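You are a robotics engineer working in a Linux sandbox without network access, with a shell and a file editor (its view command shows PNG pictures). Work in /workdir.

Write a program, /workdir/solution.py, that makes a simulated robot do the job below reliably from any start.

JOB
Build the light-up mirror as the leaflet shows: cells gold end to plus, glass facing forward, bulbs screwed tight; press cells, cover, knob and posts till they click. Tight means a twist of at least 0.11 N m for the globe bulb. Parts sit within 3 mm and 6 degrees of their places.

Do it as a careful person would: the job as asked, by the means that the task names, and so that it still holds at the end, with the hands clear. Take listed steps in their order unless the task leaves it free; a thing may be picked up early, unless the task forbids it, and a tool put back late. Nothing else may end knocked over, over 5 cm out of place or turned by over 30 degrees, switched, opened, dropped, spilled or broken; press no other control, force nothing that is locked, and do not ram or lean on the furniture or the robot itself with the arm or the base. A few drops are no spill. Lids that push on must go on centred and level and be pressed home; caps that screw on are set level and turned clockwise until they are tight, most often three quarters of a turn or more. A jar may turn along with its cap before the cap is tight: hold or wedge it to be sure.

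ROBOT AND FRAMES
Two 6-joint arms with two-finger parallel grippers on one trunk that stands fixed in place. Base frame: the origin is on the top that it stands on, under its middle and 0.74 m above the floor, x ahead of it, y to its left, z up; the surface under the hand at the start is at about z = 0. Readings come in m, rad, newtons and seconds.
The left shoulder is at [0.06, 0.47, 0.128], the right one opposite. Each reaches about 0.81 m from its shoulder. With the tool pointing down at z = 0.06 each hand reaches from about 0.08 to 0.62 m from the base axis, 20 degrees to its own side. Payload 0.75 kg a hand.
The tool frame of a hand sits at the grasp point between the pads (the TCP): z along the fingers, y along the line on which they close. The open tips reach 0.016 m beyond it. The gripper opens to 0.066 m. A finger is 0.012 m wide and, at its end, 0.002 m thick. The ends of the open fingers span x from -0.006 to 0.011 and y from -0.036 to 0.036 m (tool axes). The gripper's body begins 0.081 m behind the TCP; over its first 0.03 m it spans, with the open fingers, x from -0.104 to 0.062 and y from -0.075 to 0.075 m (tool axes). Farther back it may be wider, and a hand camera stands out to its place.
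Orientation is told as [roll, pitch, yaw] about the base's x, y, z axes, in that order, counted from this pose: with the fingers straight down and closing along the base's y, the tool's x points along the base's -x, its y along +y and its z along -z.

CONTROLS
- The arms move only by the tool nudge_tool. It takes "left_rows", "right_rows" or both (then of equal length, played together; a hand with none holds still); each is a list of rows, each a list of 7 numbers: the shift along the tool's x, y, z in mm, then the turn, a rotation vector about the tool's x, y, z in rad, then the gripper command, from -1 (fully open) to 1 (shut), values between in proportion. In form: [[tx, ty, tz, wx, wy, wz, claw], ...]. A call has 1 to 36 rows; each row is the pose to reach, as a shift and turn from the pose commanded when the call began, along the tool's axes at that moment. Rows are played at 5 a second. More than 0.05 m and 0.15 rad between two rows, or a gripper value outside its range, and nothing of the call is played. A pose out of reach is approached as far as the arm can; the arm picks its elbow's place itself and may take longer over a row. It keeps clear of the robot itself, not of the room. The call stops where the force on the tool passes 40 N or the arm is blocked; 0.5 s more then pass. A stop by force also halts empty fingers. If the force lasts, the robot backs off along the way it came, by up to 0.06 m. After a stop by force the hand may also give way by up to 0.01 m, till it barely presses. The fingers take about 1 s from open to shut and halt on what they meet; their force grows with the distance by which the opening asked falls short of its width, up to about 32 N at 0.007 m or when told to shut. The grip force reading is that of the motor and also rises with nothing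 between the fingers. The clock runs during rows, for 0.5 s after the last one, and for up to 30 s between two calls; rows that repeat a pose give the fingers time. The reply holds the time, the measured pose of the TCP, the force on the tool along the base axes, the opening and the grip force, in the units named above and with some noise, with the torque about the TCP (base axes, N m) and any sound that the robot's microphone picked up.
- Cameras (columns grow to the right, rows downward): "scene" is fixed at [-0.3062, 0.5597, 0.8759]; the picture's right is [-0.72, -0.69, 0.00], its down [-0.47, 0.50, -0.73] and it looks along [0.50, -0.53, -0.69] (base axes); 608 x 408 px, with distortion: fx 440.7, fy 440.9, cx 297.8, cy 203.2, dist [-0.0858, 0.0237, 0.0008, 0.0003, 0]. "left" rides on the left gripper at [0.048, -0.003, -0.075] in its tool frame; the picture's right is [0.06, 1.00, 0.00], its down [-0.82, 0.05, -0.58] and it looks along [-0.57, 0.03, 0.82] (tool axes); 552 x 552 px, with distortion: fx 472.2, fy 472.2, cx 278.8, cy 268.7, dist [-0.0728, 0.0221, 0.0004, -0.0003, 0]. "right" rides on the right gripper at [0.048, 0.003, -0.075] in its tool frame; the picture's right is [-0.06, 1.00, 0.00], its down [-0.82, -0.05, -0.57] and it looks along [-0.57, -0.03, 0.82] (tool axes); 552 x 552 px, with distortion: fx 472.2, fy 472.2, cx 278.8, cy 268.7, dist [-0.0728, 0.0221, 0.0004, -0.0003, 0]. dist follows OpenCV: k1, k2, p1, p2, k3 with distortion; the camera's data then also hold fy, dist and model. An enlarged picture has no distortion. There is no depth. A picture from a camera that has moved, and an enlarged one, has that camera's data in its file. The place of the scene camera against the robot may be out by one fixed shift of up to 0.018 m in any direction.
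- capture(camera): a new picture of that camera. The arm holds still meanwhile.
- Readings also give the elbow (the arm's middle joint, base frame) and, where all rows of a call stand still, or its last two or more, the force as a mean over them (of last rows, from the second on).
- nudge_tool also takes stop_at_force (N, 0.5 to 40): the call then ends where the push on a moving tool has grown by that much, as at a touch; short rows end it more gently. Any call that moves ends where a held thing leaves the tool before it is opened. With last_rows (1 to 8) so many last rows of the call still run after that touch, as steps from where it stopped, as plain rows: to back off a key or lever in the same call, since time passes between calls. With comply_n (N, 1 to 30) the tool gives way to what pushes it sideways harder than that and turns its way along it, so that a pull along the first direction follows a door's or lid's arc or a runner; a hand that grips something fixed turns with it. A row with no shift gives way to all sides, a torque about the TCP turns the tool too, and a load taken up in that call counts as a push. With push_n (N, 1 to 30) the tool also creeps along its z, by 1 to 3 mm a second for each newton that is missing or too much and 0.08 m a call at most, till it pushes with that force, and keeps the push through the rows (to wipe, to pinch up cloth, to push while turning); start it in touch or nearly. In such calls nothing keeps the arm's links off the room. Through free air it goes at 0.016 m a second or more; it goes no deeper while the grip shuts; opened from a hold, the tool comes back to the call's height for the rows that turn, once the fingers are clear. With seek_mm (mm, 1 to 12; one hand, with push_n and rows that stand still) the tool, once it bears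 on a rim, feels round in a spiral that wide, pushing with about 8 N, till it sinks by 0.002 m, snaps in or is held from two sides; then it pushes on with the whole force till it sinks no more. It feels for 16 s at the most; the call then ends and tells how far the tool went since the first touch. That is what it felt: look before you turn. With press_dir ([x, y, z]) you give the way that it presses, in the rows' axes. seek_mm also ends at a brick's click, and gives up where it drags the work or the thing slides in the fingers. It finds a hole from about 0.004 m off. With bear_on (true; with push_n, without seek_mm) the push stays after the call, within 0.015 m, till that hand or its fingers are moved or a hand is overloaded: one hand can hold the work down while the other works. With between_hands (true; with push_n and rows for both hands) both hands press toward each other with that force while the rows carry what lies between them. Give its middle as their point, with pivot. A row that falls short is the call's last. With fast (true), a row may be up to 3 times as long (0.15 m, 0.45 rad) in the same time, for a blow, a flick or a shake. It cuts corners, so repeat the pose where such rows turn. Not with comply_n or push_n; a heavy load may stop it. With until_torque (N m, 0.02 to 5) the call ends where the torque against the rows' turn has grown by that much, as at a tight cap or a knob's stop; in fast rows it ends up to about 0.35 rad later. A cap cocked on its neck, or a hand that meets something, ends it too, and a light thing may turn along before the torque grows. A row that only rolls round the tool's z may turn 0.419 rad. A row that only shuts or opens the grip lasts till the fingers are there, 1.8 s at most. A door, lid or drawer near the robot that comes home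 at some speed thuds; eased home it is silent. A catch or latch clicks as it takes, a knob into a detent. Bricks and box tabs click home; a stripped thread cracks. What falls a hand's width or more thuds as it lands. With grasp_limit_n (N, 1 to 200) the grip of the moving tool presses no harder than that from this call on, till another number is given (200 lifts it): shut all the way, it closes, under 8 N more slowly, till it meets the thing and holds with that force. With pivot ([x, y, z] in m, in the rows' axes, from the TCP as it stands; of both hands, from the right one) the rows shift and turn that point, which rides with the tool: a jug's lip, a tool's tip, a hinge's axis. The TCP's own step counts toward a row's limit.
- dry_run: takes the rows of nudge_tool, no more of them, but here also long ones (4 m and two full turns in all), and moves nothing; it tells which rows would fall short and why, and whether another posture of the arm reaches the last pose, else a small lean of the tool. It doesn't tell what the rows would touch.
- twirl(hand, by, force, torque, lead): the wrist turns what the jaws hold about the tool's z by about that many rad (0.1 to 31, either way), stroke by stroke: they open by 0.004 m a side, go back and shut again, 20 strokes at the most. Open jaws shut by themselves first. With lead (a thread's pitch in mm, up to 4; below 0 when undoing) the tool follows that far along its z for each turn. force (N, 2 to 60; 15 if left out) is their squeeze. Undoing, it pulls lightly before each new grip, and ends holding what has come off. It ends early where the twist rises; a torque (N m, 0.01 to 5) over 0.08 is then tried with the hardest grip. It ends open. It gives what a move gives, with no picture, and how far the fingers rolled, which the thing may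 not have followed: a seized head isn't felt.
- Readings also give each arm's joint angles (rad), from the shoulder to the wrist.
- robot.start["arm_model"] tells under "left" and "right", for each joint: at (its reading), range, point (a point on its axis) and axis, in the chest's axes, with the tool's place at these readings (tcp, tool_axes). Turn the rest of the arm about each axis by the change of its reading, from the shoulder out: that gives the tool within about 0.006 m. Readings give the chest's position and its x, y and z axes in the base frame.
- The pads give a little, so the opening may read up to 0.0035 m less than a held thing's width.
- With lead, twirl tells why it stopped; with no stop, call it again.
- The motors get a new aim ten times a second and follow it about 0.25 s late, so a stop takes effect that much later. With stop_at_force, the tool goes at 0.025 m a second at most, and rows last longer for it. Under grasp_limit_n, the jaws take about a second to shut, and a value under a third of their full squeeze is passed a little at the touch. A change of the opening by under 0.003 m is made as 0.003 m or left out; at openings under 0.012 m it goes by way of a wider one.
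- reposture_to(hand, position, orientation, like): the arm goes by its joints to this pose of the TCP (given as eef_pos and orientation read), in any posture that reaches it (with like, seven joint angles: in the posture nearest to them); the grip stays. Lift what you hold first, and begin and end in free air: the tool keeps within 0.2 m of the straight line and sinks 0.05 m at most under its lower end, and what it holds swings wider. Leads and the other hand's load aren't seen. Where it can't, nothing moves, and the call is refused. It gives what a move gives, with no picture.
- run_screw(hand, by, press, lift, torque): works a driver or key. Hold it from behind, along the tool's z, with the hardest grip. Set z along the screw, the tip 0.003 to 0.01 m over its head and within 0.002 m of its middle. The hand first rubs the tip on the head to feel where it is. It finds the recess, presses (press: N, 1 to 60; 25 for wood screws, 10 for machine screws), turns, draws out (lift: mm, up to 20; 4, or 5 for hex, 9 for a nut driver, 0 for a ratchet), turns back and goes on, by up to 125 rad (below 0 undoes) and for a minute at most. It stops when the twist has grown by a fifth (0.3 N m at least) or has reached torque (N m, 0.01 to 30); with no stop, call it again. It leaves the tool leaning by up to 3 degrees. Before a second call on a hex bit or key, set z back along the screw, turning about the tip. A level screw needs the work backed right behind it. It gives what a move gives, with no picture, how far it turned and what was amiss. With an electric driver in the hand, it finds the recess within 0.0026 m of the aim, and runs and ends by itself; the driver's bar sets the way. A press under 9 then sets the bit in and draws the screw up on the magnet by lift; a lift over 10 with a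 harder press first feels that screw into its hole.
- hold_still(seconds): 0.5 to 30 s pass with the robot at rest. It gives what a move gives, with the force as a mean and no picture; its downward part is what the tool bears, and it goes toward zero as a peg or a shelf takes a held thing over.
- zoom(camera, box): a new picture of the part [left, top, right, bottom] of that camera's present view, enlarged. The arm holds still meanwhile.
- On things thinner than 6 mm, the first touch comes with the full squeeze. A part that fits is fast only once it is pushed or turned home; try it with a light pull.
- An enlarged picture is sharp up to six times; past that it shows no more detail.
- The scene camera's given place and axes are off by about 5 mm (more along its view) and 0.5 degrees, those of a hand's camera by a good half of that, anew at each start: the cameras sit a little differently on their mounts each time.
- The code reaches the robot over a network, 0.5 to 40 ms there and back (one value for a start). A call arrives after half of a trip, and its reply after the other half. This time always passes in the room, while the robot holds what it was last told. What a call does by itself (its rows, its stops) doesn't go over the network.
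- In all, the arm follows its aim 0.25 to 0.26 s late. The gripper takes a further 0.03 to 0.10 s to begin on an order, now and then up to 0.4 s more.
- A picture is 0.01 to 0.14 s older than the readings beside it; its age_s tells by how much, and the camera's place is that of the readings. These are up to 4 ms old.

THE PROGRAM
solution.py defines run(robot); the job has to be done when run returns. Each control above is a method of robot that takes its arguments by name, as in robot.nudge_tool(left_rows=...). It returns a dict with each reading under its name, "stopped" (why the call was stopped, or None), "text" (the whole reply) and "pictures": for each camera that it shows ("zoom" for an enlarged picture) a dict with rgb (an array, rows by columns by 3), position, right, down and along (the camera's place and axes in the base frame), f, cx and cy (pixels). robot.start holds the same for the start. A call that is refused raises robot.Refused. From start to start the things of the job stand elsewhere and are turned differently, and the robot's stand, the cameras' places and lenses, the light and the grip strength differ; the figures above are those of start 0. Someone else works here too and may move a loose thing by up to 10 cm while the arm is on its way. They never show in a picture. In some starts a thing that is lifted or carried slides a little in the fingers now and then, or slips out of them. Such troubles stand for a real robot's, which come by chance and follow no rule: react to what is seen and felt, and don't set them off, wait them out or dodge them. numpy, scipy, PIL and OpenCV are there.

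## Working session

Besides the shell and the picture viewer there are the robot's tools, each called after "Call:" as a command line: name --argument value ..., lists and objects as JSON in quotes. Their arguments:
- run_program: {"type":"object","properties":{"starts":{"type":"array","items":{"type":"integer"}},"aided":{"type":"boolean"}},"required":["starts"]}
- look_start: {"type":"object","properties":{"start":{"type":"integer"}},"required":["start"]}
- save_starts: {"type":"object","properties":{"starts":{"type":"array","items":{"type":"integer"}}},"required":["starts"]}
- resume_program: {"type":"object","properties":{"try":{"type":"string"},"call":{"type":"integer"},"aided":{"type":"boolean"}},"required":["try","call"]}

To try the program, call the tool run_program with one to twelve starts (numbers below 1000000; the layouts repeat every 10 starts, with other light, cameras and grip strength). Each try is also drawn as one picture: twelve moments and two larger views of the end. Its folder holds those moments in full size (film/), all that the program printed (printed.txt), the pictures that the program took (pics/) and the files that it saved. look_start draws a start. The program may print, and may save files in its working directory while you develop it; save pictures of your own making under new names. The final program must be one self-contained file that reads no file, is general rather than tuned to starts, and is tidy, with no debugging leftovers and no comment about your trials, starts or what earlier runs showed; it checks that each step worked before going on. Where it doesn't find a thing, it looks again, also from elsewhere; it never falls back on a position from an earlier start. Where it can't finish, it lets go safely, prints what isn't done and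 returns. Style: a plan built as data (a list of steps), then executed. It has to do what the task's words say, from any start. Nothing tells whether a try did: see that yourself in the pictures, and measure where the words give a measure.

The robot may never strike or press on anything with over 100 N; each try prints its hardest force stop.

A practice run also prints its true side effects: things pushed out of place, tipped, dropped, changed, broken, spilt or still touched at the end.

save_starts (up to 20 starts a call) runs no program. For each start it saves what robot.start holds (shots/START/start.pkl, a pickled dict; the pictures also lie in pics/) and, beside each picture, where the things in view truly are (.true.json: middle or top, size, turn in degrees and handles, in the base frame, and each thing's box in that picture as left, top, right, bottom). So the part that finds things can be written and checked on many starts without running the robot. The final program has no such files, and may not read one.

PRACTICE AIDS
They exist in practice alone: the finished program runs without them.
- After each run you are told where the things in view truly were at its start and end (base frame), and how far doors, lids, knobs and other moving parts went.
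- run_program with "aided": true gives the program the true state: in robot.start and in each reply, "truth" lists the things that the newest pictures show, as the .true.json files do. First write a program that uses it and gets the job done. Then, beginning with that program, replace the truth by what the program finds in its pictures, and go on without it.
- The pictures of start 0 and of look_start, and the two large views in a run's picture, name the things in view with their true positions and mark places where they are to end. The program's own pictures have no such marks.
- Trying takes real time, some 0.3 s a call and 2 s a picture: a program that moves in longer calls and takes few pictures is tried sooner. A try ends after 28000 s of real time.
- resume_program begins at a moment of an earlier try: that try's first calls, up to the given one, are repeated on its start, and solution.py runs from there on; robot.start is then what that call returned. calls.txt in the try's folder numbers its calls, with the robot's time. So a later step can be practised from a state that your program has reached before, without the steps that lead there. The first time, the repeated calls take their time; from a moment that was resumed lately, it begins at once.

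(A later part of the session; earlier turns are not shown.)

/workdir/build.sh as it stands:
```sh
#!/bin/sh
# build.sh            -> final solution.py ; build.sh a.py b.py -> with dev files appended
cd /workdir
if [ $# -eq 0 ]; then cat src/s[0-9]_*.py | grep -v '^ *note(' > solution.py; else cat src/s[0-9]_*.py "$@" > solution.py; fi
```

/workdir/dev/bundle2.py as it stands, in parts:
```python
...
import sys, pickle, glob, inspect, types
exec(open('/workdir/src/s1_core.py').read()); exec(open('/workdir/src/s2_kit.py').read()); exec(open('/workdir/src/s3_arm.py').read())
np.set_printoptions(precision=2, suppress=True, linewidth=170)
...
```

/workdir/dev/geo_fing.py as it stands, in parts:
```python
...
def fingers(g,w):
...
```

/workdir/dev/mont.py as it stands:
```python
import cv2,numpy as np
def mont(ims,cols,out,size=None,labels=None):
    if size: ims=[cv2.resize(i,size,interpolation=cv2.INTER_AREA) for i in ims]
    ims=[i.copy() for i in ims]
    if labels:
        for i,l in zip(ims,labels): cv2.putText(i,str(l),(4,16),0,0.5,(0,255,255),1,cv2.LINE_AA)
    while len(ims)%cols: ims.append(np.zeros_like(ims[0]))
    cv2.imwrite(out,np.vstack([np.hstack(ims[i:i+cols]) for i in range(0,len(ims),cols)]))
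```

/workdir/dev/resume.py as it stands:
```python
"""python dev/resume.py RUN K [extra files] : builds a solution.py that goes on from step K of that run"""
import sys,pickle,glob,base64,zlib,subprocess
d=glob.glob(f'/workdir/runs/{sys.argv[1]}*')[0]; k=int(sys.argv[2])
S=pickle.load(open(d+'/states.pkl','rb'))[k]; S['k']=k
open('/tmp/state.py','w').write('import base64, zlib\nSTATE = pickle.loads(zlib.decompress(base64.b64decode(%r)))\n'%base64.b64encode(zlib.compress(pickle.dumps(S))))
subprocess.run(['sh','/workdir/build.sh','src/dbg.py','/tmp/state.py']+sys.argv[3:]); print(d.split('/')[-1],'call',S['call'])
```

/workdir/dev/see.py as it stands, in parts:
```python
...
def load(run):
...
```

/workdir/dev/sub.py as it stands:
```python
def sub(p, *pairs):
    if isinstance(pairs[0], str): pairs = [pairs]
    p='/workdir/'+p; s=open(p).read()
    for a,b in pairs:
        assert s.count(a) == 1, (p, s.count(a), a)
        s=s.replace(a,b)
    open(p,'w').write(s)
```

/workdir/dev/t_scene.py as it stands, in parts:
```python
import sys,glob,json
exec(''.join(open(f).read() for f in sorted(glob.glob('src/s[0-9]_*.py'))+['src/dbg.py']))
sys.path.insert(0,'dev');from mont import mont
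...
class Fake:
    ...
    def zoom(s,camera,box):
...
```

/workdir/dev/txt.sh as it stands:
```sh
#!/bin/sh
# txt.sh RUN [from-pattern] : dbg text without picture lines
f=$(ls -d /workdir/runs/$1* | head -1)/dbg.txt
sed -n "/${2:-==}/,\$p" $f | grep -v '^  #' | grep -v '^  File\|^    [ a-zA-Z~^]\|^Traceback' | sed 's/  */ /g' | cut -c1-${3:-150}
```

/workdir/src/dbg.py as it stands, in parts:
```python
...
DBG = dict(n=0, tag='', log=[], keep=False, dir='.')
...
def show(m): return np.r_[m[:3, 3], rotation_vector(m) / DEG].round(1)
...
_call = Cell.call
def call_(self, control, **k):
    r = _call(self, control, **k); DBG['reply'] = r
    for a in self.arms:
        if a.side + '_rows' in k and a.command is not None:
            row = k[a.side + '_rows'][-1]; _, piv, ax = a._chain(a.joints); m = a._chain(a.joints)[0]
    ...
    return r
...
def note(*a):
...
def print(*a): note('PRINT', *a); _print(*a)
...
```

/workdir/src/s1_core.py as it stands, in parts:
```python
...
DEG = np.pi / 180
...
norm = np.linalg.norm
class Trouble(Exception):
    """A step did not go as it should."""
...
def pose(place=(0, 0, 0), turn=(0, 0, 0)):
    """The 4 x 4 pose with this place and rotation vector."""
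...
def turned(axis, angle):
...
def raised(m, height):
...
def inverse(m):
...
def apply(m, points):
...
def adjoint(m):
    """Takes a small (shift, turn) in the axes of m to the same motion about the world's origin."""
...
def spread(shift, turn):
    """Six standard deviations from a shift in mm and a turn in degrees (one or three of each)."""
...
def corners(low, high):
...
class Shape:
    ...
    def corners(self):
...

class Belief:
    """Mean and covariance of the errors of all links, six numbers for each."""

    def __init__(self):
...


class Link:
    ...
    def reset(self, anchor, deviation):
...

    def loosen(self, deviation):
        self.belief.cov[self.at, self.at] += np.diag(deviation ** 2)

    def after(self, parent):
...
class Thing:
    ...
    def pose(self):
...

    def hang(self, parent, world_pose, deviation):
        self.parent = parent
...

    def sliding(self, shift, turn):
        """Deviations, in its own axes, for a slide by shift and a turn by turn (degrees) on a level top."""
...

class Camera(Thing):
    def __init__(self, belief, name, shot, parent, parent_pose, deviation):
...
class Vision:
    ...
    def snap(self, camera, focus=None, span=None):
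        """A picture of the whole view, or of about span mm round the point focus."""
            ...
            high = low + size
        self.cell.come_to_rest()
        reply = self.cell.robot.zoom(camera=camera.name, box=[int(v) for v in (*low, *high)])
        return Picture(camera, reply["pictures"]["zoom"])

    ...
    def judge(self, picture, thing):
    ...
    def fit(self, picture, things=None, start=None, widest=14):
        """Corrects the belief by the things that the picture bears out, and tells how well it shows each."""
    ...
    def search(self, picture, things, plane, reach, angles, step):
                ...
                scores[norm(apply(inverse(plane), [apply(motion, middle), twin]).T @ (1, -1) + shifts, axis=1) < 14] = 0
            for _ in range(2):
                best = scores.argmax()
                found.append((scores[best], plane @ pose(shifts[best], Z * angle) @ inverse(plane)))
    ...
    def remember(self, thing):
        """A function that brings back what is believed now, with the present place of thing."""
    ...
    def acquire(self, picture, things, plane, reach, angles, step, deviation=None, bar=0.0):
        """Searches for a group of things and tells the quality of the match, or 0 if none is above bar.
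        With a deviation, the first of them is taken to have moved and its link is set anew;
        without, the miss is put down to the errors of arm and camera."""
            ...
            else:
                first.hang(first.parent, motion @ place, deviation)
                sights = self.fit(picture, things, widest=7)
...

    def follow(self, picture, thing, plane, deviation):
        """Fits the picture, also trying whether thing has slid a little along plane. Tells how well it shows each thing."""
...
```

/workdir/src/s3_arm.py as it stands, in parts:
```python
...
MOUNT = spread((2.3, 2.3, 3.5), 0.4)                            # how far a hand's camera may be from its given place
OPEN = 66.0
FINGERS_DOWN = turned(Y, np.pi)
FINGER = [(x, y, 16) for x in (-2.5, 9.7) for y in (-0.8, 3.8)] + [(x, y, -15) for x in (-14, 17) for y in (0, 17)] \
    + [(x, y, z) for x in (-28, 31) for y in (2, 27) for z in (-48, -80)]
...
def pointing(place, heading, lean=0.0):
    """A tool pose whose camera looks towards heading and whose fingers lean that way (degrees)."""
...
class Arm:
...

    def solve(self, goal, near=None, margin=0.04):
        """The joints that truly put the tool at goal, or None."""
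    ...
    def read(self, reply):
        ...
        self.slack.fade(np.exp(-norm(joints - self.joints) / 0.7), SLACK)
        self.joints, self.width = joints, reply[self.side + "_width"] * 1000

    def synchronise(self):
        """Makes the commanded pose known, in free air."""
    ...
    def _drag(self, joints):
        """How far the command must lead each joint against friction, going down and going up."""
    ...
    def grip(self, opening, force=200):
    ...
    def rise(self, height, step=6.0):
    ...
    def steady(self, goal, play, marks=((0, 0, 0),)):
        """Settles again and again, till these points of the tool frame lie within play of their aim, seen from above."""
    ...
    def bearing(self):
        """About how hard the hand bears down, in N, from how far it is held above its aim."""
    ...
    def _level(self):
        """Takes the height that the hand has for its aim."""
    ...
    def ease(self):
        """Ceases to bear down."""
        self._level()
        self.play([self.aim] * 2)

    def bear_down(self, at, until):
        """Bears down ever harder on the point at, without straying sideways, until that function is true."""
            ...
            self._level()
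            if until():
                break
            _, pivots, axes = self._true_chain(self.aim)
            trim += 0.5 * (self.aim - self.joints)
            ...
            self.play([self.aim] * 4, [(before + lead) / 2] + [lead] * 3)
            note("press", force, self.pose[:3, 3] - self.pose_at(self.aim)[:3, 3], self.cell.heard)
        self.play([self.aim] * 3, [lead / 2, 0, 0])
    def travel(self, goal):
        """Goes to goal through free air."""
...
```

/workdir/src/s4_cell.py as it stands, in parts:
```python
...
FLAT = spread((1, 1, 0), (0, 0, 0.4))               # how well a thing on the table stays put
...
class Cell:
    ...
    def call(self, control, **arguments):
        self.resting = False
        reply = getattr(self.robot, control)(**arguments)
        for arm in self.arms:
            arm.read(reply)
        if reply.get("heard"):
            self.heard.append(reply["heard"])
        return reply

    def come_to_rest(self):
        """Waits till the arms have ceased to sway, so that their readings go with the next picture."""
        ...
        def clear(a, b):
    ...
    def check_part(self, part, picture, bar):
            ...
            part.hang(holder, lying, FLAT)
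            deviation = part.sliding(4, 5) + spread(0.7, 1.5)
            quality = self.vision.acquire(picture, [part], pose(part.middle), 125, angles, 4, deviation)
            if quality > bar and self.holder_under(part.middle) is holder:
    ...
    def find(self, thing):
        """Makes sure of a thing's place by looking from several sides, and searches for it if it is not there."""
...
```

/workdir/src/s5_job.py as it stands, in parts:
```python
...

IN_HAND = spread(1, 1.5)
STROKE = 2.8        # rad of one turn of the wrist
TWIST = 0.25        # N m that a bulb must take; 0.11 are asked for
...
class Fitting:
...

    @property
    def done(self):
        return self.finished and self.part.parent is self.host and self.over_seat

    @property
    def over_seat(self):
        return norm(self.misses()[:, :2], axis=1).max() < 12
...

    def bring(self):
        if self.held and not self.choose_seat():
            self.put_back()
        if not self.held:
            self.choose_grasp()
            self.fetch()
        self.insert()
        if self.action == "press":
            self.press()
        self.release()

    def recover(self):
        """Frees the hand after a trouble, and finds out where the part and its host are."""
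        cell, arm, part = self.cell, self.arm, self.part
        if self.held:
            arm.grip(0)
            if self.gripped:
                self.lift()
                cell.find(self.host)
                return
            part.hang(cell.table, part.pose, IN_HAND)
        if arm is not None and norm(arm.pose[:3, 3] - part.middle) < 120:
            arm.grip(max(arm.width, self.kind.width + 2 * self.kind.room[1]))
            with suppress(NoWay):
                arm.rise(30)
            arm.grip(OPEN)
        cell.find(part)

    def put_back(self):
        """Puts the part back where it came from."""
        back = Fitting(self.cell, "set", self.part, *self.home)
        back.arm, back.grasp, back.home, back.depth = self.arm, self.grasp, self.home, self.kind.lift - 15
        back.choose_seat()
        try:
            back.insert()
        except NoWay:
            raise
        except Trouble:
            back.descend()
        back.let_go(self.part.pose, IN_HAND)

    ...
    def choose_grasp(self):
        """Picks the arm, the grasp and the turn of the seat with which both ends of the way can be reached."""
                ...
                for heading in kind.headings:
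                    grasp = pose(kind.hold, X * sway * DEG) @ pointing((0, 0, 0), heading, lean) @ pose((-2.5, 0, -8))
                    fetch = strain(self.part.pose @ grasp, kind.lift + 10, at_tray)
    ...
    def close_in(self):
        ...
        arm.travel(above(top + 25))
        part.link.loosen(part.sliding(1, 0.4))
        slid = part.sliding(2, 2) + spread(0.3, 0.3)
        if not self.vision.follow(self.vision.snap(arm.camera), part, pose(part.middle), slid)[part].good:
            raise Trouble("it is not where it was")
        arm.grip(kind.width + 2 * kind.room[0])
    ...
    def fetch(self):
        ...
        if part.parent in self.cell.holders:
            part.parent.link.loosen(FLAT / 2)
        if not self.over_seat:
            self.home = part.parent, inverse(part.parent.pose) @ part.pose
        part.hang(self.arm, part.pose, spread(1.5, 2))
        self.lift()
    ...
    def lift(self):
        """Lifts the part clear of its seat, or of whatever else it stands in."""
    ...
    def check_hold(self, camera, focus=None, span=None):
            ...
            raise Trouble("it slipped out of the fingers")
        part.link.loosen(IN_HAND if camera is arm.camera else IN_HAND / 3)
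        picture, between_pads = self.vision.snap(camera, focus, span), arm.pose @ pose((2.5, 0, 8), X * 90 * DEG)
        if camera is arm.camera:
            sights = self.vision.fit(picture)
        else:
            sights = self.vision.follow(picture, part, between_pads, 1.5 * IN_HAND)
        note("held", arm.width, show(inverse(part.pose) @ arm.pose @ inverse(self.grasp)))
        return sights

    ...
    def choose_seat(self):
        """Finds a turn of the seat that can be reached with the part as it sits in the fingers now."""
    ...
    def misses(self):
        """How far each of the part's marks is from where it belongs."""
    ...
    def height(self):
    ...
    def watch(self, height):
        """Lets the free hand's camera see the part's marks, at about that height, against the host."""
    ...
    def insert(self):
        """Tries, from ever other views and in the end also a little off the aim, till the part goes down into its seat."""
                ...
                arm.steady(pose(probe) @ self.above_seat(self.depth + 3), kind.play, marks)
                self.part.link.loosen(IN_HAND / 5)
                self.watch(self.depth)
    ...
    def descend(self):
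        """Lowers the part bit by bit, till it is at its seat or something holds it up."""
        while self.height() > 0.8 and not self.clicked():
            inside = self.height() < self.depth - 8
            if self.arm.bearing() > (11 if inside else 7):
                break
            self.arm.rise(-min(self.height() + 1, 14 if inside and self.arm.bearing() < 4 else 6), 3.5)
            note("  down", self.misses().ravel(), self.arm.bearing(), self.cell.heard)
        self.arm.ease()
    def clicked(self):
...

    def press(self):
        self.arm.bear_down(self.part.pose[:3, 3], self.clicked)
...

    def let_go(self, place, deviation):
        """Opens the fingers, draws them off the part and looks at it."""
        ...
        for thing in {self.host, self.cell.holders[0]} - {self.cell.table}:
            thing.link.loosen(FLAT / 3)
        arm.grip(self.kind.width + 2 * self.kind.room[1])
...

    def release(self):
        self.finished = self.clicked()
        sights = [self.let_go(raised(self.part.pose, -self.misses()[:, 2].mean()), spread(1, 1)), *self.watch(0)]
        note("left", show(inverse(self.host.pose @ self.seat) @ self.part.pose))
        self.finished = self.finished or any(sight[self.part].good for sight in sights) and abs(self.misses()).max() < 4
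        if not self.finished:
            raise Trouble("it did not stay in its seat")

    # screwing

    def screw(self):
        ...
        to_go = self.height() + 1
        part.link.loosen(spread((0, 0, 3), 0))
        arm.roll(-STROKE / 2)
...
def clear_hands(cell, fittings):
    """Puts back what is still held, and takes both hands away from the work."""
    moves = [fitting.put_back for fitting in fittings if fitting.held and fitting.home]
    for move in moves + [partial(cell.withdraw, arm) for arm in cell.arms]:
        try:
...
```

```bash
cd /workdir; cat > dev/moves.py <<'E'
"""moves.py RUN.. : when things truly moved (holders, and parts that are not the current one)"""
import sys,glob; sys.path.insert(0,'/workdir/dev')
from see import *
for d in [d for r in sys.argv[1:] for d in sorted(glob.glob(f'/workdir/runs/{r}*'))]:
    L=load(d); seen={}; out=[]
    for n,e in L.items():
        for t in e['truth'] or []:
            c=np.array(t['centre'])*1000
            if not any(w in t['name'] for w in ('holder','plinth','leaflet')): continue
            k=t['name']; v=np.r_[c[:2],t['yaw']*2]
            if k in seen and abs(v-seen[k][0]).max()>2.1: out.append(f"{k[:6]} #{seen[k][1]}-{n} {e['tag']} {(v-seen[k][0]).round().astype(int).tolist()}")
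            if k not in seen or abs(v-seen[k][0]).max()>2.1: seen[k]=[v,n]
            seen[k][1]=n
    print(d[-7:],'; '.join(out)[:300])
E
python dev/moves.py 024
```

```text
start30 mirror #109-110 3knob [-7, -18, 6]
start31 mirror #108-109 3knob [-5, -15, 4]
start32 mirror #110-111 3knob [-5, -18, 4]
start33 mirror #65-66 3knob [-1, -5, 0]; mirror #68-69 3knob [-2, -6, 0]; mirror #74-75 3knob [-3, -8, 0]; mirror #79-80 3knob [0, -10, 2]; mirror #84-85 3knob [-4, -11, 0]; mirror #90-91 3knob [0, -6, 4]
start34 mirror #110-111 3knob [-5, -19, 4]; bulb h #117-118 3knob [5, 1, 2]
start35 mirror #113-114 3knob [-5, -20, 4]
start36 mirror #109-110 3knob [-7, -18, 6]
start37 mirror #107-108 3knob [-5, -15, 2]
start38 
start39 mirror #114-115 3knob [-4, -16, 4]
```

```bash
cd /workdir; cat > /tmp/e5.py <<'E'
import sys,re; sys.path.insert(0,'/workdir/dev')
from sub import sub
def cut(f,a,b,new):
    s=open('/workdir/'+f).read(); i=s.index(a); j=s.index(b,i); open('/workdir/'+f,'w').write(s[:i]+new+s[j:])
f='src/s1_core.py'
sub(f,'''    def loosen(self, deviation):
        self.belief.cov[self.at, self.at] += np.diag(deviation ** 2)
''','''    def loosen(self, deviation, axes=np.eye(4)):
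        self.belief.cov[self.at, self.at] += adjoint(axes) * deviation ** 2 @ adjoint(axes).T
''')
cut(f,'    def hang(self','class Camera','''    def hang(self, parent, world_pose, deviation, axes=None):
        self.parent = parent
        self.link.reset(inverse(parent.pose) @ world_pose if parent else world_pose, np.zeros(6))
        self.loosen(deviation, axes)

    def loosen(self, deviation, axes=None):
        """Allows for a motion along and about these axes of the world, or else along and about its own."""
        self.link.loosen(deviation, np.eye(4) if axes is None else inverse(self.pose) @ axes)


''')
sub(f,'''        self.cell.come_to_rest()
        reply = self.cell.robot.zoom(camera=camera.name, box=[int(v) for v in (*low, *high)])
''','''        self.cell.come_to_rest()
        reply = self.cell.call("zoom", camera=camera.name, box=[int(v) for v in (*low, *high)])
''')
sub(f,"first.hang(first.parent, motion @ place, deviation)","first.hang(first.parent, motion @ place, deviation, motion @ plane)")
sub(f,"With a deviation, the first of them is taken to have moved and its link is set anew;","With a deviation (in the axes of plane), the first of them is taken to have moved;")
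cut(f,'    def follow(self','        return sights','''    def follow(self, picture, thing, plane):
        """Fits the picture. If it shows thing poorly, tries whether that has slid along plane, or also turned."""
        sights = self.fit(picture)
        for angles in (np.zeros(1), np.arange(-24, 25, 3) * DEG):
            old, undo = sights[thing], self.remember(thing)
            if old.length < 40 or old.edges > 0.82:
                break
            self.acquire(picture, [thing], plane, 20, angles, 2, 1.5 * SLIDE, max(0.5, old.quality + 0.1))
            new = self.judge(picture, thing)
            if new.quality > 0.5 and new.length * (new.edges - 0.3) > 1.2 * old.length * (old.edges - 0.3):
                sights[thing] = new
            else:
                undo()
''')
sub(f,'''class Belief:''','''SLIDE = spread((1, 1, 0.15), (0.15, 0.15, 1))      # a small slide along the x-y plane


class Belief:''')
sub(f,"            for _ in range(2):\n                best","            for _ in range(2 if len(angles) > 1 else 4):\n                best")

f='src/s3_arm.py'
sub(f,'''        self.joints, self.width = joints, reply[self.side + "_width"] * 1000
''','''        self.joints, self.width = joints, reply[self.side + "_width"] * 1000
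        self.force = norm(reply[self.side + "_ft_force"])
''')
sub(f,'''            if until():
                break
''','''            if until() or self.force > 33:
                break
''')
sub(f,'''    def solve(self, goal''','''    @property
    def pads(self):
        """The frame whose x-y plane lies between the pads."""
        return self.pose @ pose(PADS, X * 90 * DEG)

    def solve(self, goal''')
sub(f,'''OPEN = 66.0
''','''OPEN = 66.0
PADS, TIPS = np.array([2.5, 0, 8]), np.array([3.5, 0, 16])     # in the tool frame
''')
sub(f,"note(\"press\", force,","note(\"press\", force, self.force,")

f='src/s4_cell.py'
sub(f,'''        self.resting = False
        reply = getattr(self.robot, control)(**arguments)
        for arm in self.arms:
            arm.read(reply)
''','''        reply = getattr(self.robot, control)(**arguments)
        if control != "zoom":
            self.resting = False
            for arm in self.arms:
                arm.read(reply)
''')
sub(f,'''            deviation = part.sliding(4, 5) + spread(0.7, 1.5)
''','''            deviation = spread((4, 4, 0.7), (1.5, 1.5, 5))
''')
f='src/dbg.py'
sub(f,"r = _call(self, control, **k); DBG['reply'] = r","r = _call(self, control, **k)\n    if control != 'zoom': DBG['reply'] = r")
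sub(f,"and b}\n","and b}\n    if control == 'zoom': odd = {a: b for a, b in odd.items() if a == 'heard'}\n")

f='src/s5_job.py'
sub(f,'''IN_HAND = spread(1, 1.5)
''','''GRIPPED = spread(1, (0.5, 1, 0.7))      # how a part may shift as the pads close on it
LET_GO = spread(1, 1)
''')
sub(f,'''    @property
    def held(self):''','''    @property
    def seated(self):
        return norm(self.misses()[:, :2], axis=1).max() < 4 and abs(self.misses()[:, 2]).max() < max(4, self.kind.shy)

    @property
    def held(self):''')
cut(f,'    def bring(self','    def put_back','''    def bring(self):
        if self.held and not self.choose_seat():
            self.put_back()
        if not self.held and not self.seated:
            self.choose_grasp()
            self.fetch()
        if self.held:
            self.insert()
            if self.action == "press":
                self.arm.bear_down(self.part.pose[:3, 3], lambda: self.clicked() or self.height() < -1.2)
            self.release()
        if self.action == "press" and not self.clicked():
            self.push_home()
        self.finished = True
        self.cell.heard.clear()

    def recover(self):
        """Finds out, after a trouble, where the part and its host are."""
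        self.free_hand()
        self.cell.find(self.host if self.held else self.part)

    def free_hand(self):
        """Lifts the part clear, or takes the fingers off it if it is in its seat or no longer between them."""
        arm, part = self.arm, self.part
        if self.held:
            arm.grip(0)
            if self.gripped and not self.seated:
                self.lift()
                return
            part.hang(self.host if self.gripped else self.cell.table, part.pose, LET_GO)
        if arm is not None and norm(arm.pose[:3, 3] - part.middle) < 120:
            if arm.width > 1.2:
                arm.grip(max(arm.width, self.kind.width + 2 * self.kind.room[1]))
            with suppress(NoWay):
                arm.rise(35)
            arm.grip(OPEN)

    def abandon(self):
        self.free_hand()
        if self.held:
            self.put_back()

''')
sub(f,"back.let_go(self.part.pose, IN_HAND)","back.let_go(self.part.pose, LET_GO)")
sub(f,"pointing((0, 0, 0), heading, lean) @ pose((-2.5, 0, -8))","pointing((0, 0, 0), heading, lean) @ pose(-PADS)")
sub(f,'''        part.link.loosen(part.sliding(1, 0.4))
        slid = part.sliding(2, 2) + spread(0.3, 0.3)
        if not self.vision.follow(self.vision.snap(arm.camera), part, pose(part.middle), slid)[part].good:
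''','''        part.loosen(spread((1, 1, 0), (0, 0, 0.4)), pose(part.middle))
        if not self.vision.follow(self.vision.snap(arm.camera), part, pose(part.middle))[part].good:
''')
sub(f,"part.parent.link.loosen(FLAT / 2)","part.parent.loosen(FLAT / 2)")
sub(f,"part.hang(self.arm, part.pose, spread(1.5, 2))","part.hang(self.arm, part.pose, GRIPPED, self.arm.pads)")
sub(f,'''        part.link.loosen(IN_HAND if camera is arm.camera else IN_HAND / 3)
        picture, between_pads = self.vision.snap(camera, focus, span), arm.pose @ pose((2.5, 0, 8), X * 90 * DEG)
        if camera is arm.camera:
            sights = self.vision.fit(picture)
        else:
            sights = self.vision.follow(picture, part, between_pads, 1.5 * IN_HAND)
''','''        picture = self.vision.snap(camera, focus, span)
        part.loosen(SLIDE * (1.2, 1.2, 1, 1, 1, 0.8), arm.pads)
        sights = self.vision.fit(picture) if camera is arm.camera else self.vision.follow(picture, part, arm.pads)
''')
sub(f,"self.part.link.loosen(IN_HAND / 5)","self.part.loosen(spread(0.2, 0.15), arm.pads)")
cut(f,'    def press(self','    def let_go','''    def push_home(self):
        """Presses the part home from above, with shut fingers."""
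        arm, top = self.arm, self.part.shape.corners()[:, 2].max()
        tool = self.part.pose @ pose(Z * (top - self.kind.hold[2])) @ self.grasp @ pose(PADS - TIPS)
        arm.grip(0)
        arm.travel(raised(tool, 20))
        arm.steady(raised(tool, 5), 1.5)
        arm.rise(tool[2, 3] - arm.pose[2, 3] - 1, 2)
        arm.bear_down(apply(tool, TIPS), self.clicked)
        arm.rise(25)
        arm.grip(OPEN)
        if not self.clicked():
            raise Trouble("it did not click")
        self.part.hang(self.host, raised(self.part.pose, -self.misses()[:, 2].mean()), LET_GO / 2)

''')
sub(f,"thing.link.loosen(FLAT / 3)","thing.loosen(FLAT / 3)")
cut(f,'    def release(self','    # screwing','''    def release(self):
        sights = [self.let_go(raised(self.part.pose, -self.misses()[:, 2].mean()), LET_GO), *self.watch(0)]
        note("left", show(inverse(self.host.pose @ self.seat) @ self.part.pose))
        if not self.clicked() and not (self.seated and any(sight[self.part].good for sight in sights)):
            raise Trouble("it did not stay in its seat")

''')
sub(f,"part.link.loosen(spread((0, 0, 3), 0))","part.loosen(spread((0, 0, 3), 0))")
sub(f,'''    """Puts back what is still held, and takes both hands away from the work."""
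    moves = [fitting.put_back for fitting in fittings if fitting.held and fitting.home]
''','''    """Puts back what is still held, and takes both hands away from the work."""
    moves = [fitting.abandon for fitting in fittings if fitting.troubles and not fitting.done]
''')
E
python /tmp/e5.py; grep -n "IN_HAND\|sliding\|link.loosen" src/s*.py; sed -i 's/^Fitting.press=.*/Arm.bear_down=lambda s,*a:s.cell.heard.append("snap") if s.width<1 or np.random.rand()<.5 else None/' dev/t_fake.py; export OMP_NUM_THREADS=1 OPENBLAS_NUM_THREADS=1; python dev/t_fake.py 1 3
```

```text
src/s1_core.py:347:        self.link.loosen(deviation, np.eye(4) if axes is None else inverse(self.pose) @ axes)
the mirror is built
real 24 pics 0
3 908.1 ['right 0/0', 'right 0/0', 'right 0/0', 'right 0/0', 'left 20/0', 'left 0/0', 'left 18/0', 'left 0/0', 'right 28/0', 'right 10/0', 'right 0/0', 'right 0/0', 'left -15/0']
```

```bash
cd /workdir; python dev/resume.py 024_start30 3
```

```text
024_start30 call 210
```

Call:
resume_program --try "024_start30" --call 210 --aided true

```text
start 30: the program ran to its end; ended at 1961 s after 822 calls; force stops 0; side effects: none; picture: runs/025_start30/film.png
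truly, at the start (base frame, m): mirror panel middle [0.176, 0.325, 0.066], turned -6.0 degrees; bulb rail middle [0.163, 0.202, 0.04], turned -6.0 degrees; round magnifier middle [0.17, 0.264, 0.055], turned -6.0 degrees; blue cell middle [0.153, -0.197, 0.031], turned -90.0 degrees; blue cell middle [0.153, -0.283, 0.031], turned -90.0 degrees; battery cover middle [0.079, -0.205, 0.033], turned -90.0 degrees; dimmer knob middle [0.079, -0.295, 0.031], turned -90.0 degrees; grooved post middle [0.085, 0.272, 0.084], turned -96.0 degrees; grooved post middle [0.254, 0.255, 0.084], turned -96.0 degrees; globe bulb middle [0.212, -0.2, 0.035], turned -90.0 degrees; globe bulb middle [0.212, -0.28, 0.035], turned -90.0 degrees; globe bulb middle [0.272, -0.2, 0.035], turned -90.0 degrees; globe bulb middle [0.272, -0.28, 0.035], turned -90.0 degrees; bulb holder middle [0.167, -0.24, 0.014], turned -90.0 degrees; frame holder middle [0.17, 0.264, 0.012], turned -96.0 degrees
truly, at the end (base frame, m): mirror panel middle [0.221, -0.002, 0.09], turned -90.0 degrees; bulb rail middle [0.221, -0.001, 0.166], turned -91.0 degrees; round magnifier middle [0.146, -0.093, 0.055], turned -90.0 degrees; battery cover middle [0.151, 0.061, 0.035], turned -90.0 degrees; dimmer knob middle [0.146, -0.031, 0.039], turned -90.0 degrees; grooved post middle [0.222, 0.099, 0.084], turned -90.0 degrees; grooved post middle [0.221, -0.101, 0.084], turned -90.0 degrees; globe bulb middle [0.222, 0.092, 0.194], turned -90.0 degrees; globe bulb middle [0.222, 0.03, 0.194], turned -90.0 degrees; globe bulb middle [0.221, -0.032, 0.194], turned -90.0 degrees; globe bulb middle [0.22, -0.094, 0.194], turned -61.0 degrees; frame holder middle [0.17, 0.264, 0.012], turned -96.0 degrees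; bulb holder middle [0.162, -0.245, 0.014], turned -91.0 degrees; mirror leaflet middle [0.434, 0.016, 0.133], turned -93.0 degrees
the mirror is built
real 2495 pics 151
```

```bash
cd /workdir; grep '^==' runs/025_start30/dbg.txt | awk '{printf "%s%s:%d ", $2,$3,$7}'; echo; python dev/moves.py 025; grep -c hover runs/025_start30/dbg.txt;  grep 'left \[\|screwed\|tight\|snap' runs/025_start30/dbg.txt | sed 's/  */ /g' | cut -c1-80
```

```text
3knob:0 4post:501 5post:622 6mirror:719 7rail:821 8bulb:997 9bulb:1075 10bulb:1210 11bulb:1289 12bulb:1423 13bulb:1517 14bulb:1646 15bulb:1727 16magnifier:1855 
start30 bulb h #96-97 10bulb [-3, -3, -2]
14
left [-0.1 0.1 1.3 -1.8 0.7 -0.2]
 ! 283 nudge_tool {'heard': 'snap'}
press 18 22.97 [-0.09 0.59 -0.9 ] ['snap']
 ! 344 nudge_tool {'heard': 'snap'}
press 18 21.36 [-0.55 1.08 -0.92] ['snap']
left [-0.4 2. -0.3 0.7 0.2 -0.5]
 ! 392 nudge_tool {'heard': 'snap'}
 down [ 0.84 -2.81 -0.14] 9.21 ['snap']
left [-0.1 -0.4 -0.2 -0.2 0.1 0.3]
left [ 0.9 -0.1 -1. 0.2 -0.4 -0.6]
left [ 0.3 -0.4 0.1 0.1 0.8 0.1]
left [-0. -0.3 0.1 -0.4 -0.5 -0.2]
tight True j6 -0.66 T 0.03 w 31.2 [-0.71 0.76 -6.82]
screwed [ 0. 0.2 0.3 -0.3 0.1 -0. ]
left [-0.5 -0.4 -0.1 -0. 0.1 0. ]
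tight True j6 -0.66 T 0.05 w 31.2 [-0.97 0.38 -5.82]
screwed [ 0. 0.2 0.4 -0.6 0.1 -0. ]
left [-0.3 -0.1 -0.2 0.5 0.1 -0. ]
tight True j6 0.60 T 0.06 w 30.8 [-1.91 -1.33 -4.52]
screwed [-0.4 -0.2 -0.2 -0.1 -0.1 -0. ]
left [-0.7 -0.2 -0.1 0.1 0.5 -0.2]
tight True j6 0.69 T 0.03 w 31.5 [-2.08 -0.79 -2.84]
screwed [-0.4 -0.2 0.1 0.1 -0.1 0. ]
left [-0.4 -0.3 -0. -0.1 0.2 0.1]
```

View /workdir/runs/025_start30/film.png

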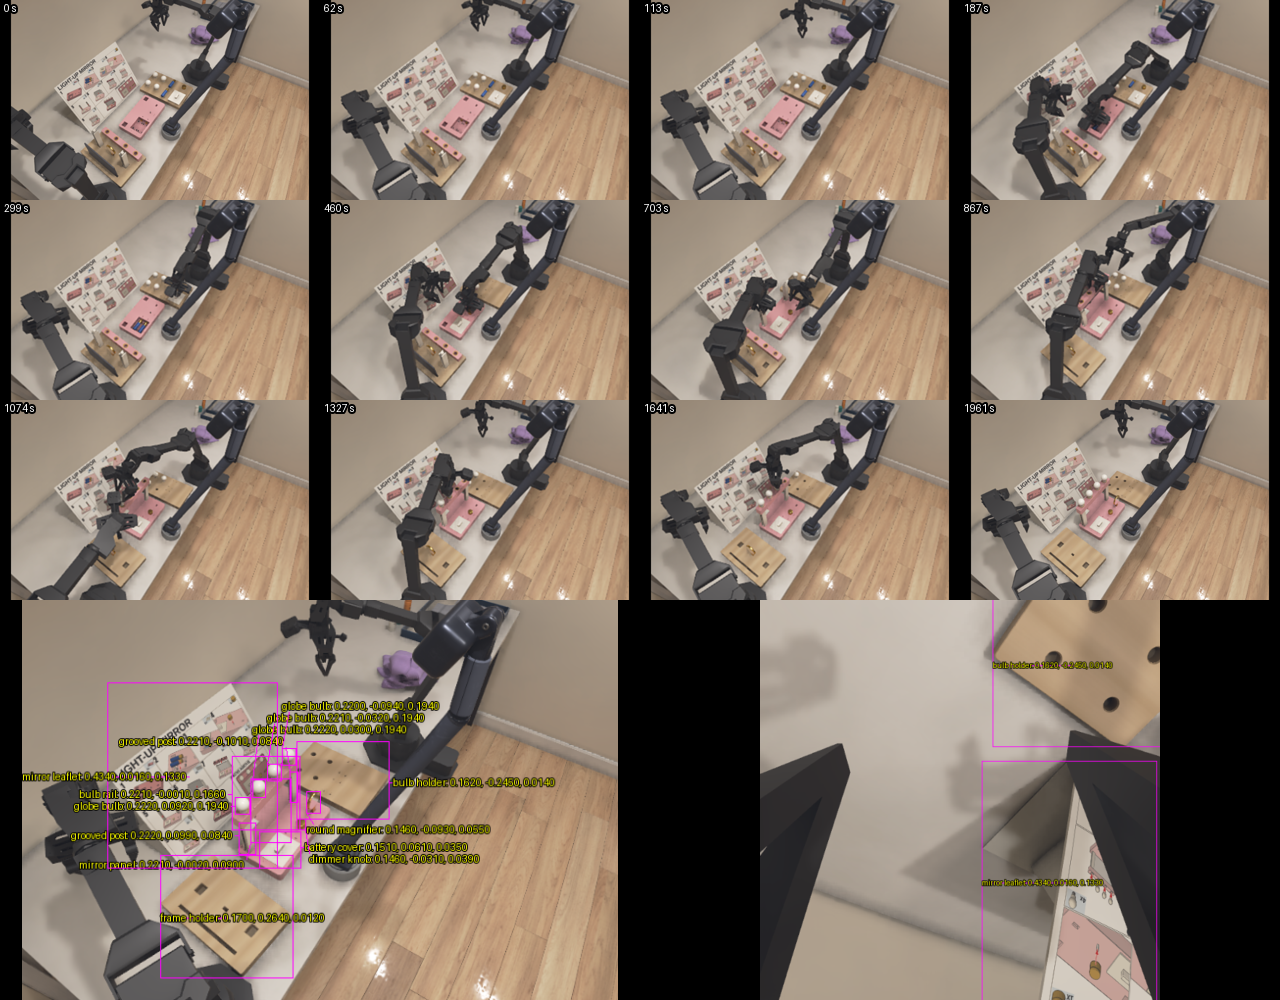

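```bash
cd /workdir; grep '^grasp' runs/025_start30/dbg.txt | sed 's/  */ /g' | cut -c1-100 | tail -5; grep -h -o '"name": "mirror leaflet"[^}]*' shots/0/pics/*.true.json shots/10/pics/*.true.json shots/20/pics/*.true.json| cut -c1-120; sh dev/txt.sh 025 '== 7' 110 | sed -n '1,/left \[/p' | grep -v 'steady\|held' | cut -c1-90; sh build.sh src/dbg.py
```

```text
grasp right 28/0 [ -0.8 -1.3 48.7 -77.3 133.9 19.3] [ 0. 93. 23.5 0. 0. 0. ]
grasp right 10/0 [ 0.5 0.9 48.8 -85.6 148.2 7.5] [ 0. 31. 23.5 0. 0. 0. ]
grasp right 0/0 [ 1.2 2.2 48.5 90. -155.9 0. ] [ 0. -31. 23.5 0. 0. 0. ]
grasp right 0/0 [ 2.2 1.2 48.5 46.6 -173.9 0. ] [ 0. -93. 23.5 0. 0. 30. ]
grasp left -15/0 [ -4.5 0. 77.1 178.5 -0. 23.5] [-30. -92. 6. 0. 0. 0.]
== 7 rail set call 462 821.1
grasp left 0/0 [ 0. -2.5 27. 127.3 127.3 0. ] [ 45. 0. 150.2 0. 0. 0. ]
fetch miss [ 0.6 -0.45 -0.06]
at grasp [ 0.74 -1.25 1.2 ]
hover [-0.42 0.18 14.5 -0.5 0.18 14.33]
 down [-0.23 -0.25 7.2 -0.27 -0.25 7.02] -0.73 []
 down [-0.27 0.06 2.21 -0.26 0.06 1.62] -0.12 []
 down [ 0.05 -0.3 1.11 -0.39 -0.3 0.13] 1.3 []
 down [ 0.22 -0.38 0.89 -0.25 -0.39 -0.67] 2.49 []
 down [ 0.01 -0.12 1.39 -0.11 -0.14 -1.16] 3.89 []
 down [-0.18 -0.22 1.4 0.1 -0.24 -1.17] 5.66 []
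 down [-0.08 -0.31 2.09 0.13 -0.35 -1.86] 7.42 []
 down [-0.24 -0.45 2.99 0.29 -0.53 -2.74] 9.69 []
 down [-0.15 -0.57 3.49 0.33 -0.68 -3.22] 12.59 []
lowered [-0.98 2.77 9.69 -0.99 2.76 11.73]
hover [-1.33 0.48 15.44 -1.14 0.47 13.99]
hover [ 0.01 -0.09 14.52 0.19 -0.09 13.69]
 down [ 0.52 -0.51 8.1 0.15 -0.51 7.29] -0.17 []
 down [-0.46 -0.37 6.11 0.24 -0.38 4.29] 2.41 []
 down [-0.3 -0.29 0.91 0.48 -0.3 -0.92] 3.0 []
 down [-0.26 -0.43 1.42 0.46 -0.45 -1.41] 4.41 []
 down [-0.39 -0.68 1.71 0.72 -0.71 -1.51] 6.24 []
 down [-0.38 -0.67 2.31 0.65 -0.72 -2.3 ] 8.15 []
 down [-0.5 -0.7 2.82 0.87 -0.78 -2.79] 10.55 []
 down [-0.5 -0.87 3.52 0.8 -1. -3.47] 13.3 []
lowered [-1.76 2.26 10.65 -0.44 2.24 12.86]
hover [-0.59 -0.34 16.23 -0.09 -0.34 16.14]
 down [ 0.05 -0.51 7.49 0.7 -0.51 7.22] -0.76 []
 down [-0.79 -0.4 5.52 0.12 -0.41 4.02] 1.74 []
 down [-0.97 -0.55 0.9 0.01 -0.56 -0.79] 2.67 []
 down [-0.94 -0.66 1.31 0.01 -0.68 -1.18] 4.06 []
 down [-1.04 -0.6 2.3 0.18 -0.65 -1.96] 5.8 []
 down [-0.96 -0.76 2.91 0.18 -0.83 -2.55] 8.17 []
 down [-0.87 -0.96 3.3 0.22 -1.06 -2.94] 10.96 []
lowered [-0.96 1.78 6.92 0.15 1.77 8.67]
hover [ 0.27 0.09 13.85 0.41 0.09 13.95]
 down [ 0.79 -0.55 9.25 0.79 -0.56 8.55] 0.5 []
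 down [ 0.76 -0.05 1.36 0.26 -0.06 1.04] -0.71 []
 down [ 0.66 -0.02 0.56 0.49 -0.02 -0.16] 0.26 []
lowered [1.07 0.08 0.66 0.76 0.08 0.17]
left [ 0.3 -0.4 0.1 0.1 0.8 0.1]
```

```bash
cd /workdir; sed -n '/== 7/,/== 8/p' runs/025_start30/dbg.txt | grep '  #\|held\|lowered' | sed 's/  */ /g; s/plinth/pl/; s/\/[01]\.[0-9][0-9]\([ !]\)/\1/g' | cut -c1-130 | sed -n 4,36p;  sed -n '/== 7/,/== 8/p' runs/025_start30/dbg.txt | grep '  #' | awk '{print substr($1,2)}' | sed -n 4,24p | xargs python dev/tr.py 025 rail | cut -c1-100
```

```text
held 31.5 [-0.1 -0.8 0.9 0. -0.5 0.2]
 #53 l pl:304/0.94 bulb t:114/1.00 cover:244/0.99 knob:315/0.82 bulb:47/1.00 bulb:41/0.72 rail:2424/0.97/0.82
held 31.5 [ 0.1 -0.8 1. 0. -0.8 0.2]
 #54 r pl:395/0.85 frame :433/0.97 cover:615/0.91 knob:241/0.80 post:810/0.90 post:105/0.64 mirror:32/0.55! rail:1095/0.84 magnif:
held 31.5 [ 0.2 -0.7 0.9 0.2 -1. 0.2]
 #55 r pl:294/0.89 frame :490/0.57 cover:676/0.80 post:917/0.87 post:244/0.84 mirror:78/0.31! rail:1831/0.92 magnif:863/0.90/0.68
 #56 r rail:3866/0.98 magnif:409/0.98/1.00
 #57 r pl:198/0.97 bulb t:179/0.94 frame :344/0.61 post:627/0.72 post:518/0.87 mirror:590/0.86 rail:1143/0.72/1.00
held 31.5 [ 0.3 -1.4 1.3 -0. -1.2 0.3]
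 #58 r post:339/0.90 mirror:475/0.62 rail:926/0.80/1.00
 #59 r mirror:310/0.57 rail:854/0.82/1.00
 #60 r post:492/0.98 mirror:480/0.73 rail:883/0.86/1.00
 #61 r post:103/1.00 mirror:292/0.96 rail:788/0.85/1.00
 #62 r pl:210/0.95 bulb t:180/0.93 frame :325/0.67 post:613/0.71 post:506/0.85 mirror:587/0.64 rail:1110/0.73/1.00
held 31.5 [ 0.3 -1.6 1.3 -1.8 -1. 0.3]
lowered [-0.98 2.77 9.69 -0.99 2.76 11.73]
 #63 r post:458/1.00 mirror:480/0.71 rail:898/0.78/1.00
 #64 r post:94/1.00 mirror:293/1.00 rail:828/0.84/1.00
 #65 r post:458/0.99 mirror:480/0.71 rail:906/0.80/1.00
 #66 r post:75/0.62 mirror:293/0.77 rail:811/0.87/1.00
 #67 r pl:218/0.97 bulb t:180/0.89 frame :317/0.70 post:602/0.68 post:505/0.85 mirror:589/0.57 rail:1099/0.72/1.00
held 31.5 [ 0.4 -2.1 1.4 -3. -0.9 0.3]
lowered [-1.76 2.26 10.65 -0.44 2.24 12.86]
 #68 r post:457/0.98 mirror:479/0.66 rail:927/0.79/1.00
 #69 r post:75/0.75 mirror:315/0.49 rail:822/0.75/1.00
 #70 r pl:224/0.97 bulb t:180/0.93 frame :317/0.71 post:603/0.73 post:502/0.86 mirror:590/0.58 rail:1093/0.57/1.00
held 31.5 [ 0.3 -2.3 1.7 -4.7 -0.6 0.4]
lowered [-0.96 1.78 6.92 0.15 1.77 8.67]
 #71 r pl:867/0.77 bulb t:289/0.87 frame :486/0.83 post:679/0.81 post:348/0.85 mirror:39/1.00! rail:1195/0.81 magnif:105/0.70/1.00
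held 31.5 [ 0.3 -2.8 1.6 -4.9 -0.8 0. ]
 #72 r pl:99/1.00 bulb t:355/0.89 post:738/0.85 rail:944/1.00/1.00
 #73 r post:634/0.99 mirror:157/0.63 rail:1759/0.97 magnif:477/0.90/1.00
 #74 r pl:150/0.74 bulb t:362/1.00 post:1173/0.87 mirror:216/0.81 rail:750/1.00/1.00
53 l call 481 [([219, 2, 198], -90.0, 1)] | held [([218.7, -0.7, 182.4], 1.1)]
54 r call 484 [([219, 1, 198], -90.0, 1)] | held [([218.6, -1.2, 182.6], 1.2)]
55 r call 485 [([219, 1, 198], -90.0, 1)] | held [([218.4, -0.8, 182.5], 1.5)]
56 r call 486 [([219, 1, 198], -90.0, 1)] | held [([218.5, -0.0, 182.5], 1.6)]
57 r call 490 [([221, 0, 187], -90.0, 0)] | held [([221.0, -1.6, 171.8], 0.2)]
58 r call 493 [([221, 0, 188], -90.0, 0)] | held [([221.2, -1.5, 172.7], 0.3)]
59 r call 494 [([221, 0, 188], -90.0, 0)] | held [([221.1, -1.5, 172.7], 0.3)]
60 r call 499 [([221, 0, 180], -90.0, 0)] | held [([220.2, -1.8, 164.6], 0.1)]
61 r call 500 [([221, 0, 180], -90.0, 0)] | held [([220.2, -1.9, 164.6], 0.2)]
62 r call 512 [([220, 2, 176], -90.0, 1)] | held [([219.7, 0.7, 160.9], 0.8)]
63 r call 518 [([220, 0, 180], -90.0, 1)] | held [([220.0, -1.4, 165.1], 0.3)]
64 r call 519 [([220, 0, 180], -90.0, 1)] | held [([219.4, -1.6, 164.9], 0.4)]
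65 r call 522 [([222, -1, 180], -90.0, 1)] | held [([220.8, -2.0, 164.4], 0.4)]
66 r call 523 [([222, -1, 180], -90.0, 1)] | held [([220.8, -2.2, 164.3], 0.4)]
67 r call 534 [([220, 2, 177], -90.0, 1)] | held [([219.6, 0.2, 162.0], 1.0)]
68 r call 538 [([221, -1, 182], -90.0, 0)] | held [([220.4, -2.3, 166.3], 0.3)]
69 r call 539 [([221, -1, 182], -90.0, 0)] | held [([220.4, -2.4, 166.4], 0.3)]
70 r call 549 [([220, 1, 174], -89.0, 1)] | held [([220.3, -0.3, 158.0], 0.8)]
71 r call 555 [([221, -1, 174], -90.0, 2)] | held [([221.4, -0.8, 158.1], 2.6)]
72 r call 558 [([221, -1, 174], -90.0, 2)] | held [([221.2, -0.8, 158.1], 2.6)]
73 r call 561 [([221, -1, 174], -90.0, 2)] | held [([220.8, -0.9, 157.9], 2.5)]
```

```bash
cd /workdir; python - <<'E'
import pickle,numpy as np
np.set_printoptions(precision=0,suppress=True,linewidth=150)
C=[c for c in pickle.load(open('runs/025_start30/calls.pkl','rb')) if 497<c['n']<516 and c['side']=='left']
q0=C[0]['q']
for c in C: print(c['n'],c['rows'],'q',(c['q']-q0)[[1,2,4]]*1e3,'cmd-q',(c['cmd']-c['q'])[[1,2,4]]*1e3,'aim-q',(c['aim']-c['q'])[[1,2,4]]*1e3,'F',np.array(c['F']), 'z',(c['J'][:,2]@(c['q']-q0)*1e3).round(1))
print(C[0]['J'][:,2]*1e3)
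E
sed -n 508,513p runs/025_start30/calls.txt
```

```text
501 3 q [0. 0. 0.] cmd-q [-38.  -8.  -1.] aim-q [-1. -2.  2.] F [  8. -24.   4.] z 0.0
502 3 q [ -6.  27. -23.] cmd-q [-35. -11.   1.] aim-q [ 3. -5.  4.] F [  7. -22.   3.] z -5.2
503 2 q [ -6.  32. -30.] cmd-q [-35.  -4.  -4.] aim-q [ 2.  2. -1.] F [  6. -20.   3.] z -6.5
504 2 q [ -9.  39. -37.] cmd-q [-33.  -3.  -5.] aim-q [ 5.  3. -2.] F [  6. -21.   5.] z -7.0
505 2 q [-16.  51. -47.] cmd-q [-26.  -7.  -1.] aim-q [11. -1.  2.] F [  6. -20.   7.] z -7.0
506 2 q [-16.  50. -47.] cmd-q [-27.   2. -10.] aim-q [10.  9. -7.] F [  7. -18.   7.] z -7.0
507 2 q [-23.  62. -59.] cmd-q [-21.  -0.  -6.] aim-q [17.  6. -3.] F [  6. -14.   9.] z -7.0
508 2 q [-32.  77. -74.] cmd-q [-12.  -5.  -1.] aim-q [25.  2.  2.] F [  5. -14.  11.] z -7.1
509 3 q [-37.  85. -83.] cmd-q [-8.  1. -6.] aim-q [30.  8. -3.] F [  4. -10.  12.] z -7.1
510 2 q [-36.  47. -34.] cmd-q [ -5. -24.   5.] aim-q [ 32. -18.   8.] F [-4. 16. -8.] z 3.5
513 3 q [-7.  9. -4.] cmd-q [  2. -26.  15.] aim-q [  7. -17.  11.] F [-5. 14. -6.] z 0.7
514 15 q [-33.  29. -28.] cmd-q [-31. -13.   1.] aim-q [ 5. -7.  4.] F [  7. -20.   5.] z 7.6
515 15 q [-23.  18. -22.] cmd-q [-39.  -5.  -3.] aim-q [-4.  4. -1.] F [  7. -21.   3.] z 6.0
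[  -0. -498. -296.  -10.    3.    0.]
508 901.7 s nudge_tool
509 902.9 s nudge_tool
510 903.8 s nudge_tool
511 904.8 s hold_still
512 904.8 s zoom
513 908.5 s nudge_tool
```

```bash
cd /workdir; cat > /tmp/e6.py <<'E'
import sys,re; sys.path.insert(0,'/workdir/dev')
from sub import sub
sub('src/s3_arm.py','''        """Ceases to bear down."""
        self._level()
''','''        """Ceases to bear down: each joint rests where it is."""
        self.aim, self.trend, self.lag = self.joints, np.zeros(6), self._drag(self.joints).mean(0)
''')
sub('src/s5_job.py','''        while self.height() > 0.8 and not self.clicked():
            inside = self.height() < self.depth - 8
            if self.arm.bearing() > (11 if inside else 7):
                break
            self.arm.rise(-min(self.height() + 1, 14 if inside and self.arm.bearing() < 4 else 6), 3.5)
''','''        while (height := self.misses()[:, 2].mean()) > 0.8 and not self.clicked():
            inside = height < self.depth - 8
            if self.arm.bearing() > (11 if inside else 7):
                break
            self.arm.rise(-min(height + 1, 14 if inside and self.arm.bearing() < 4 else 6), 3.5)
''')
E
python /tmp/e6.py; export OMP_NUM_THREADS=1 OPENBLAS_NUM_THREADS=1; python dev/t_fake.py 1 4; sh build.sh src/dbg.py; rm -rf runs/024*/pics runs/023*/pics runs/00*/pics
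```

```text
cover: it did not click
cover: it did not click
the mirror is built
real 19 pics 0
4 935.9 ['right 0/0', 'right 0/0', 'right 0/0', 'right 0/0', 'left 20/0', 'left 0/0', 'left 18/0', 'left 0/0', 'right 28/0', 'right 10/0', 'right 0/0', 'right 0/0', 'left -15/0']
```

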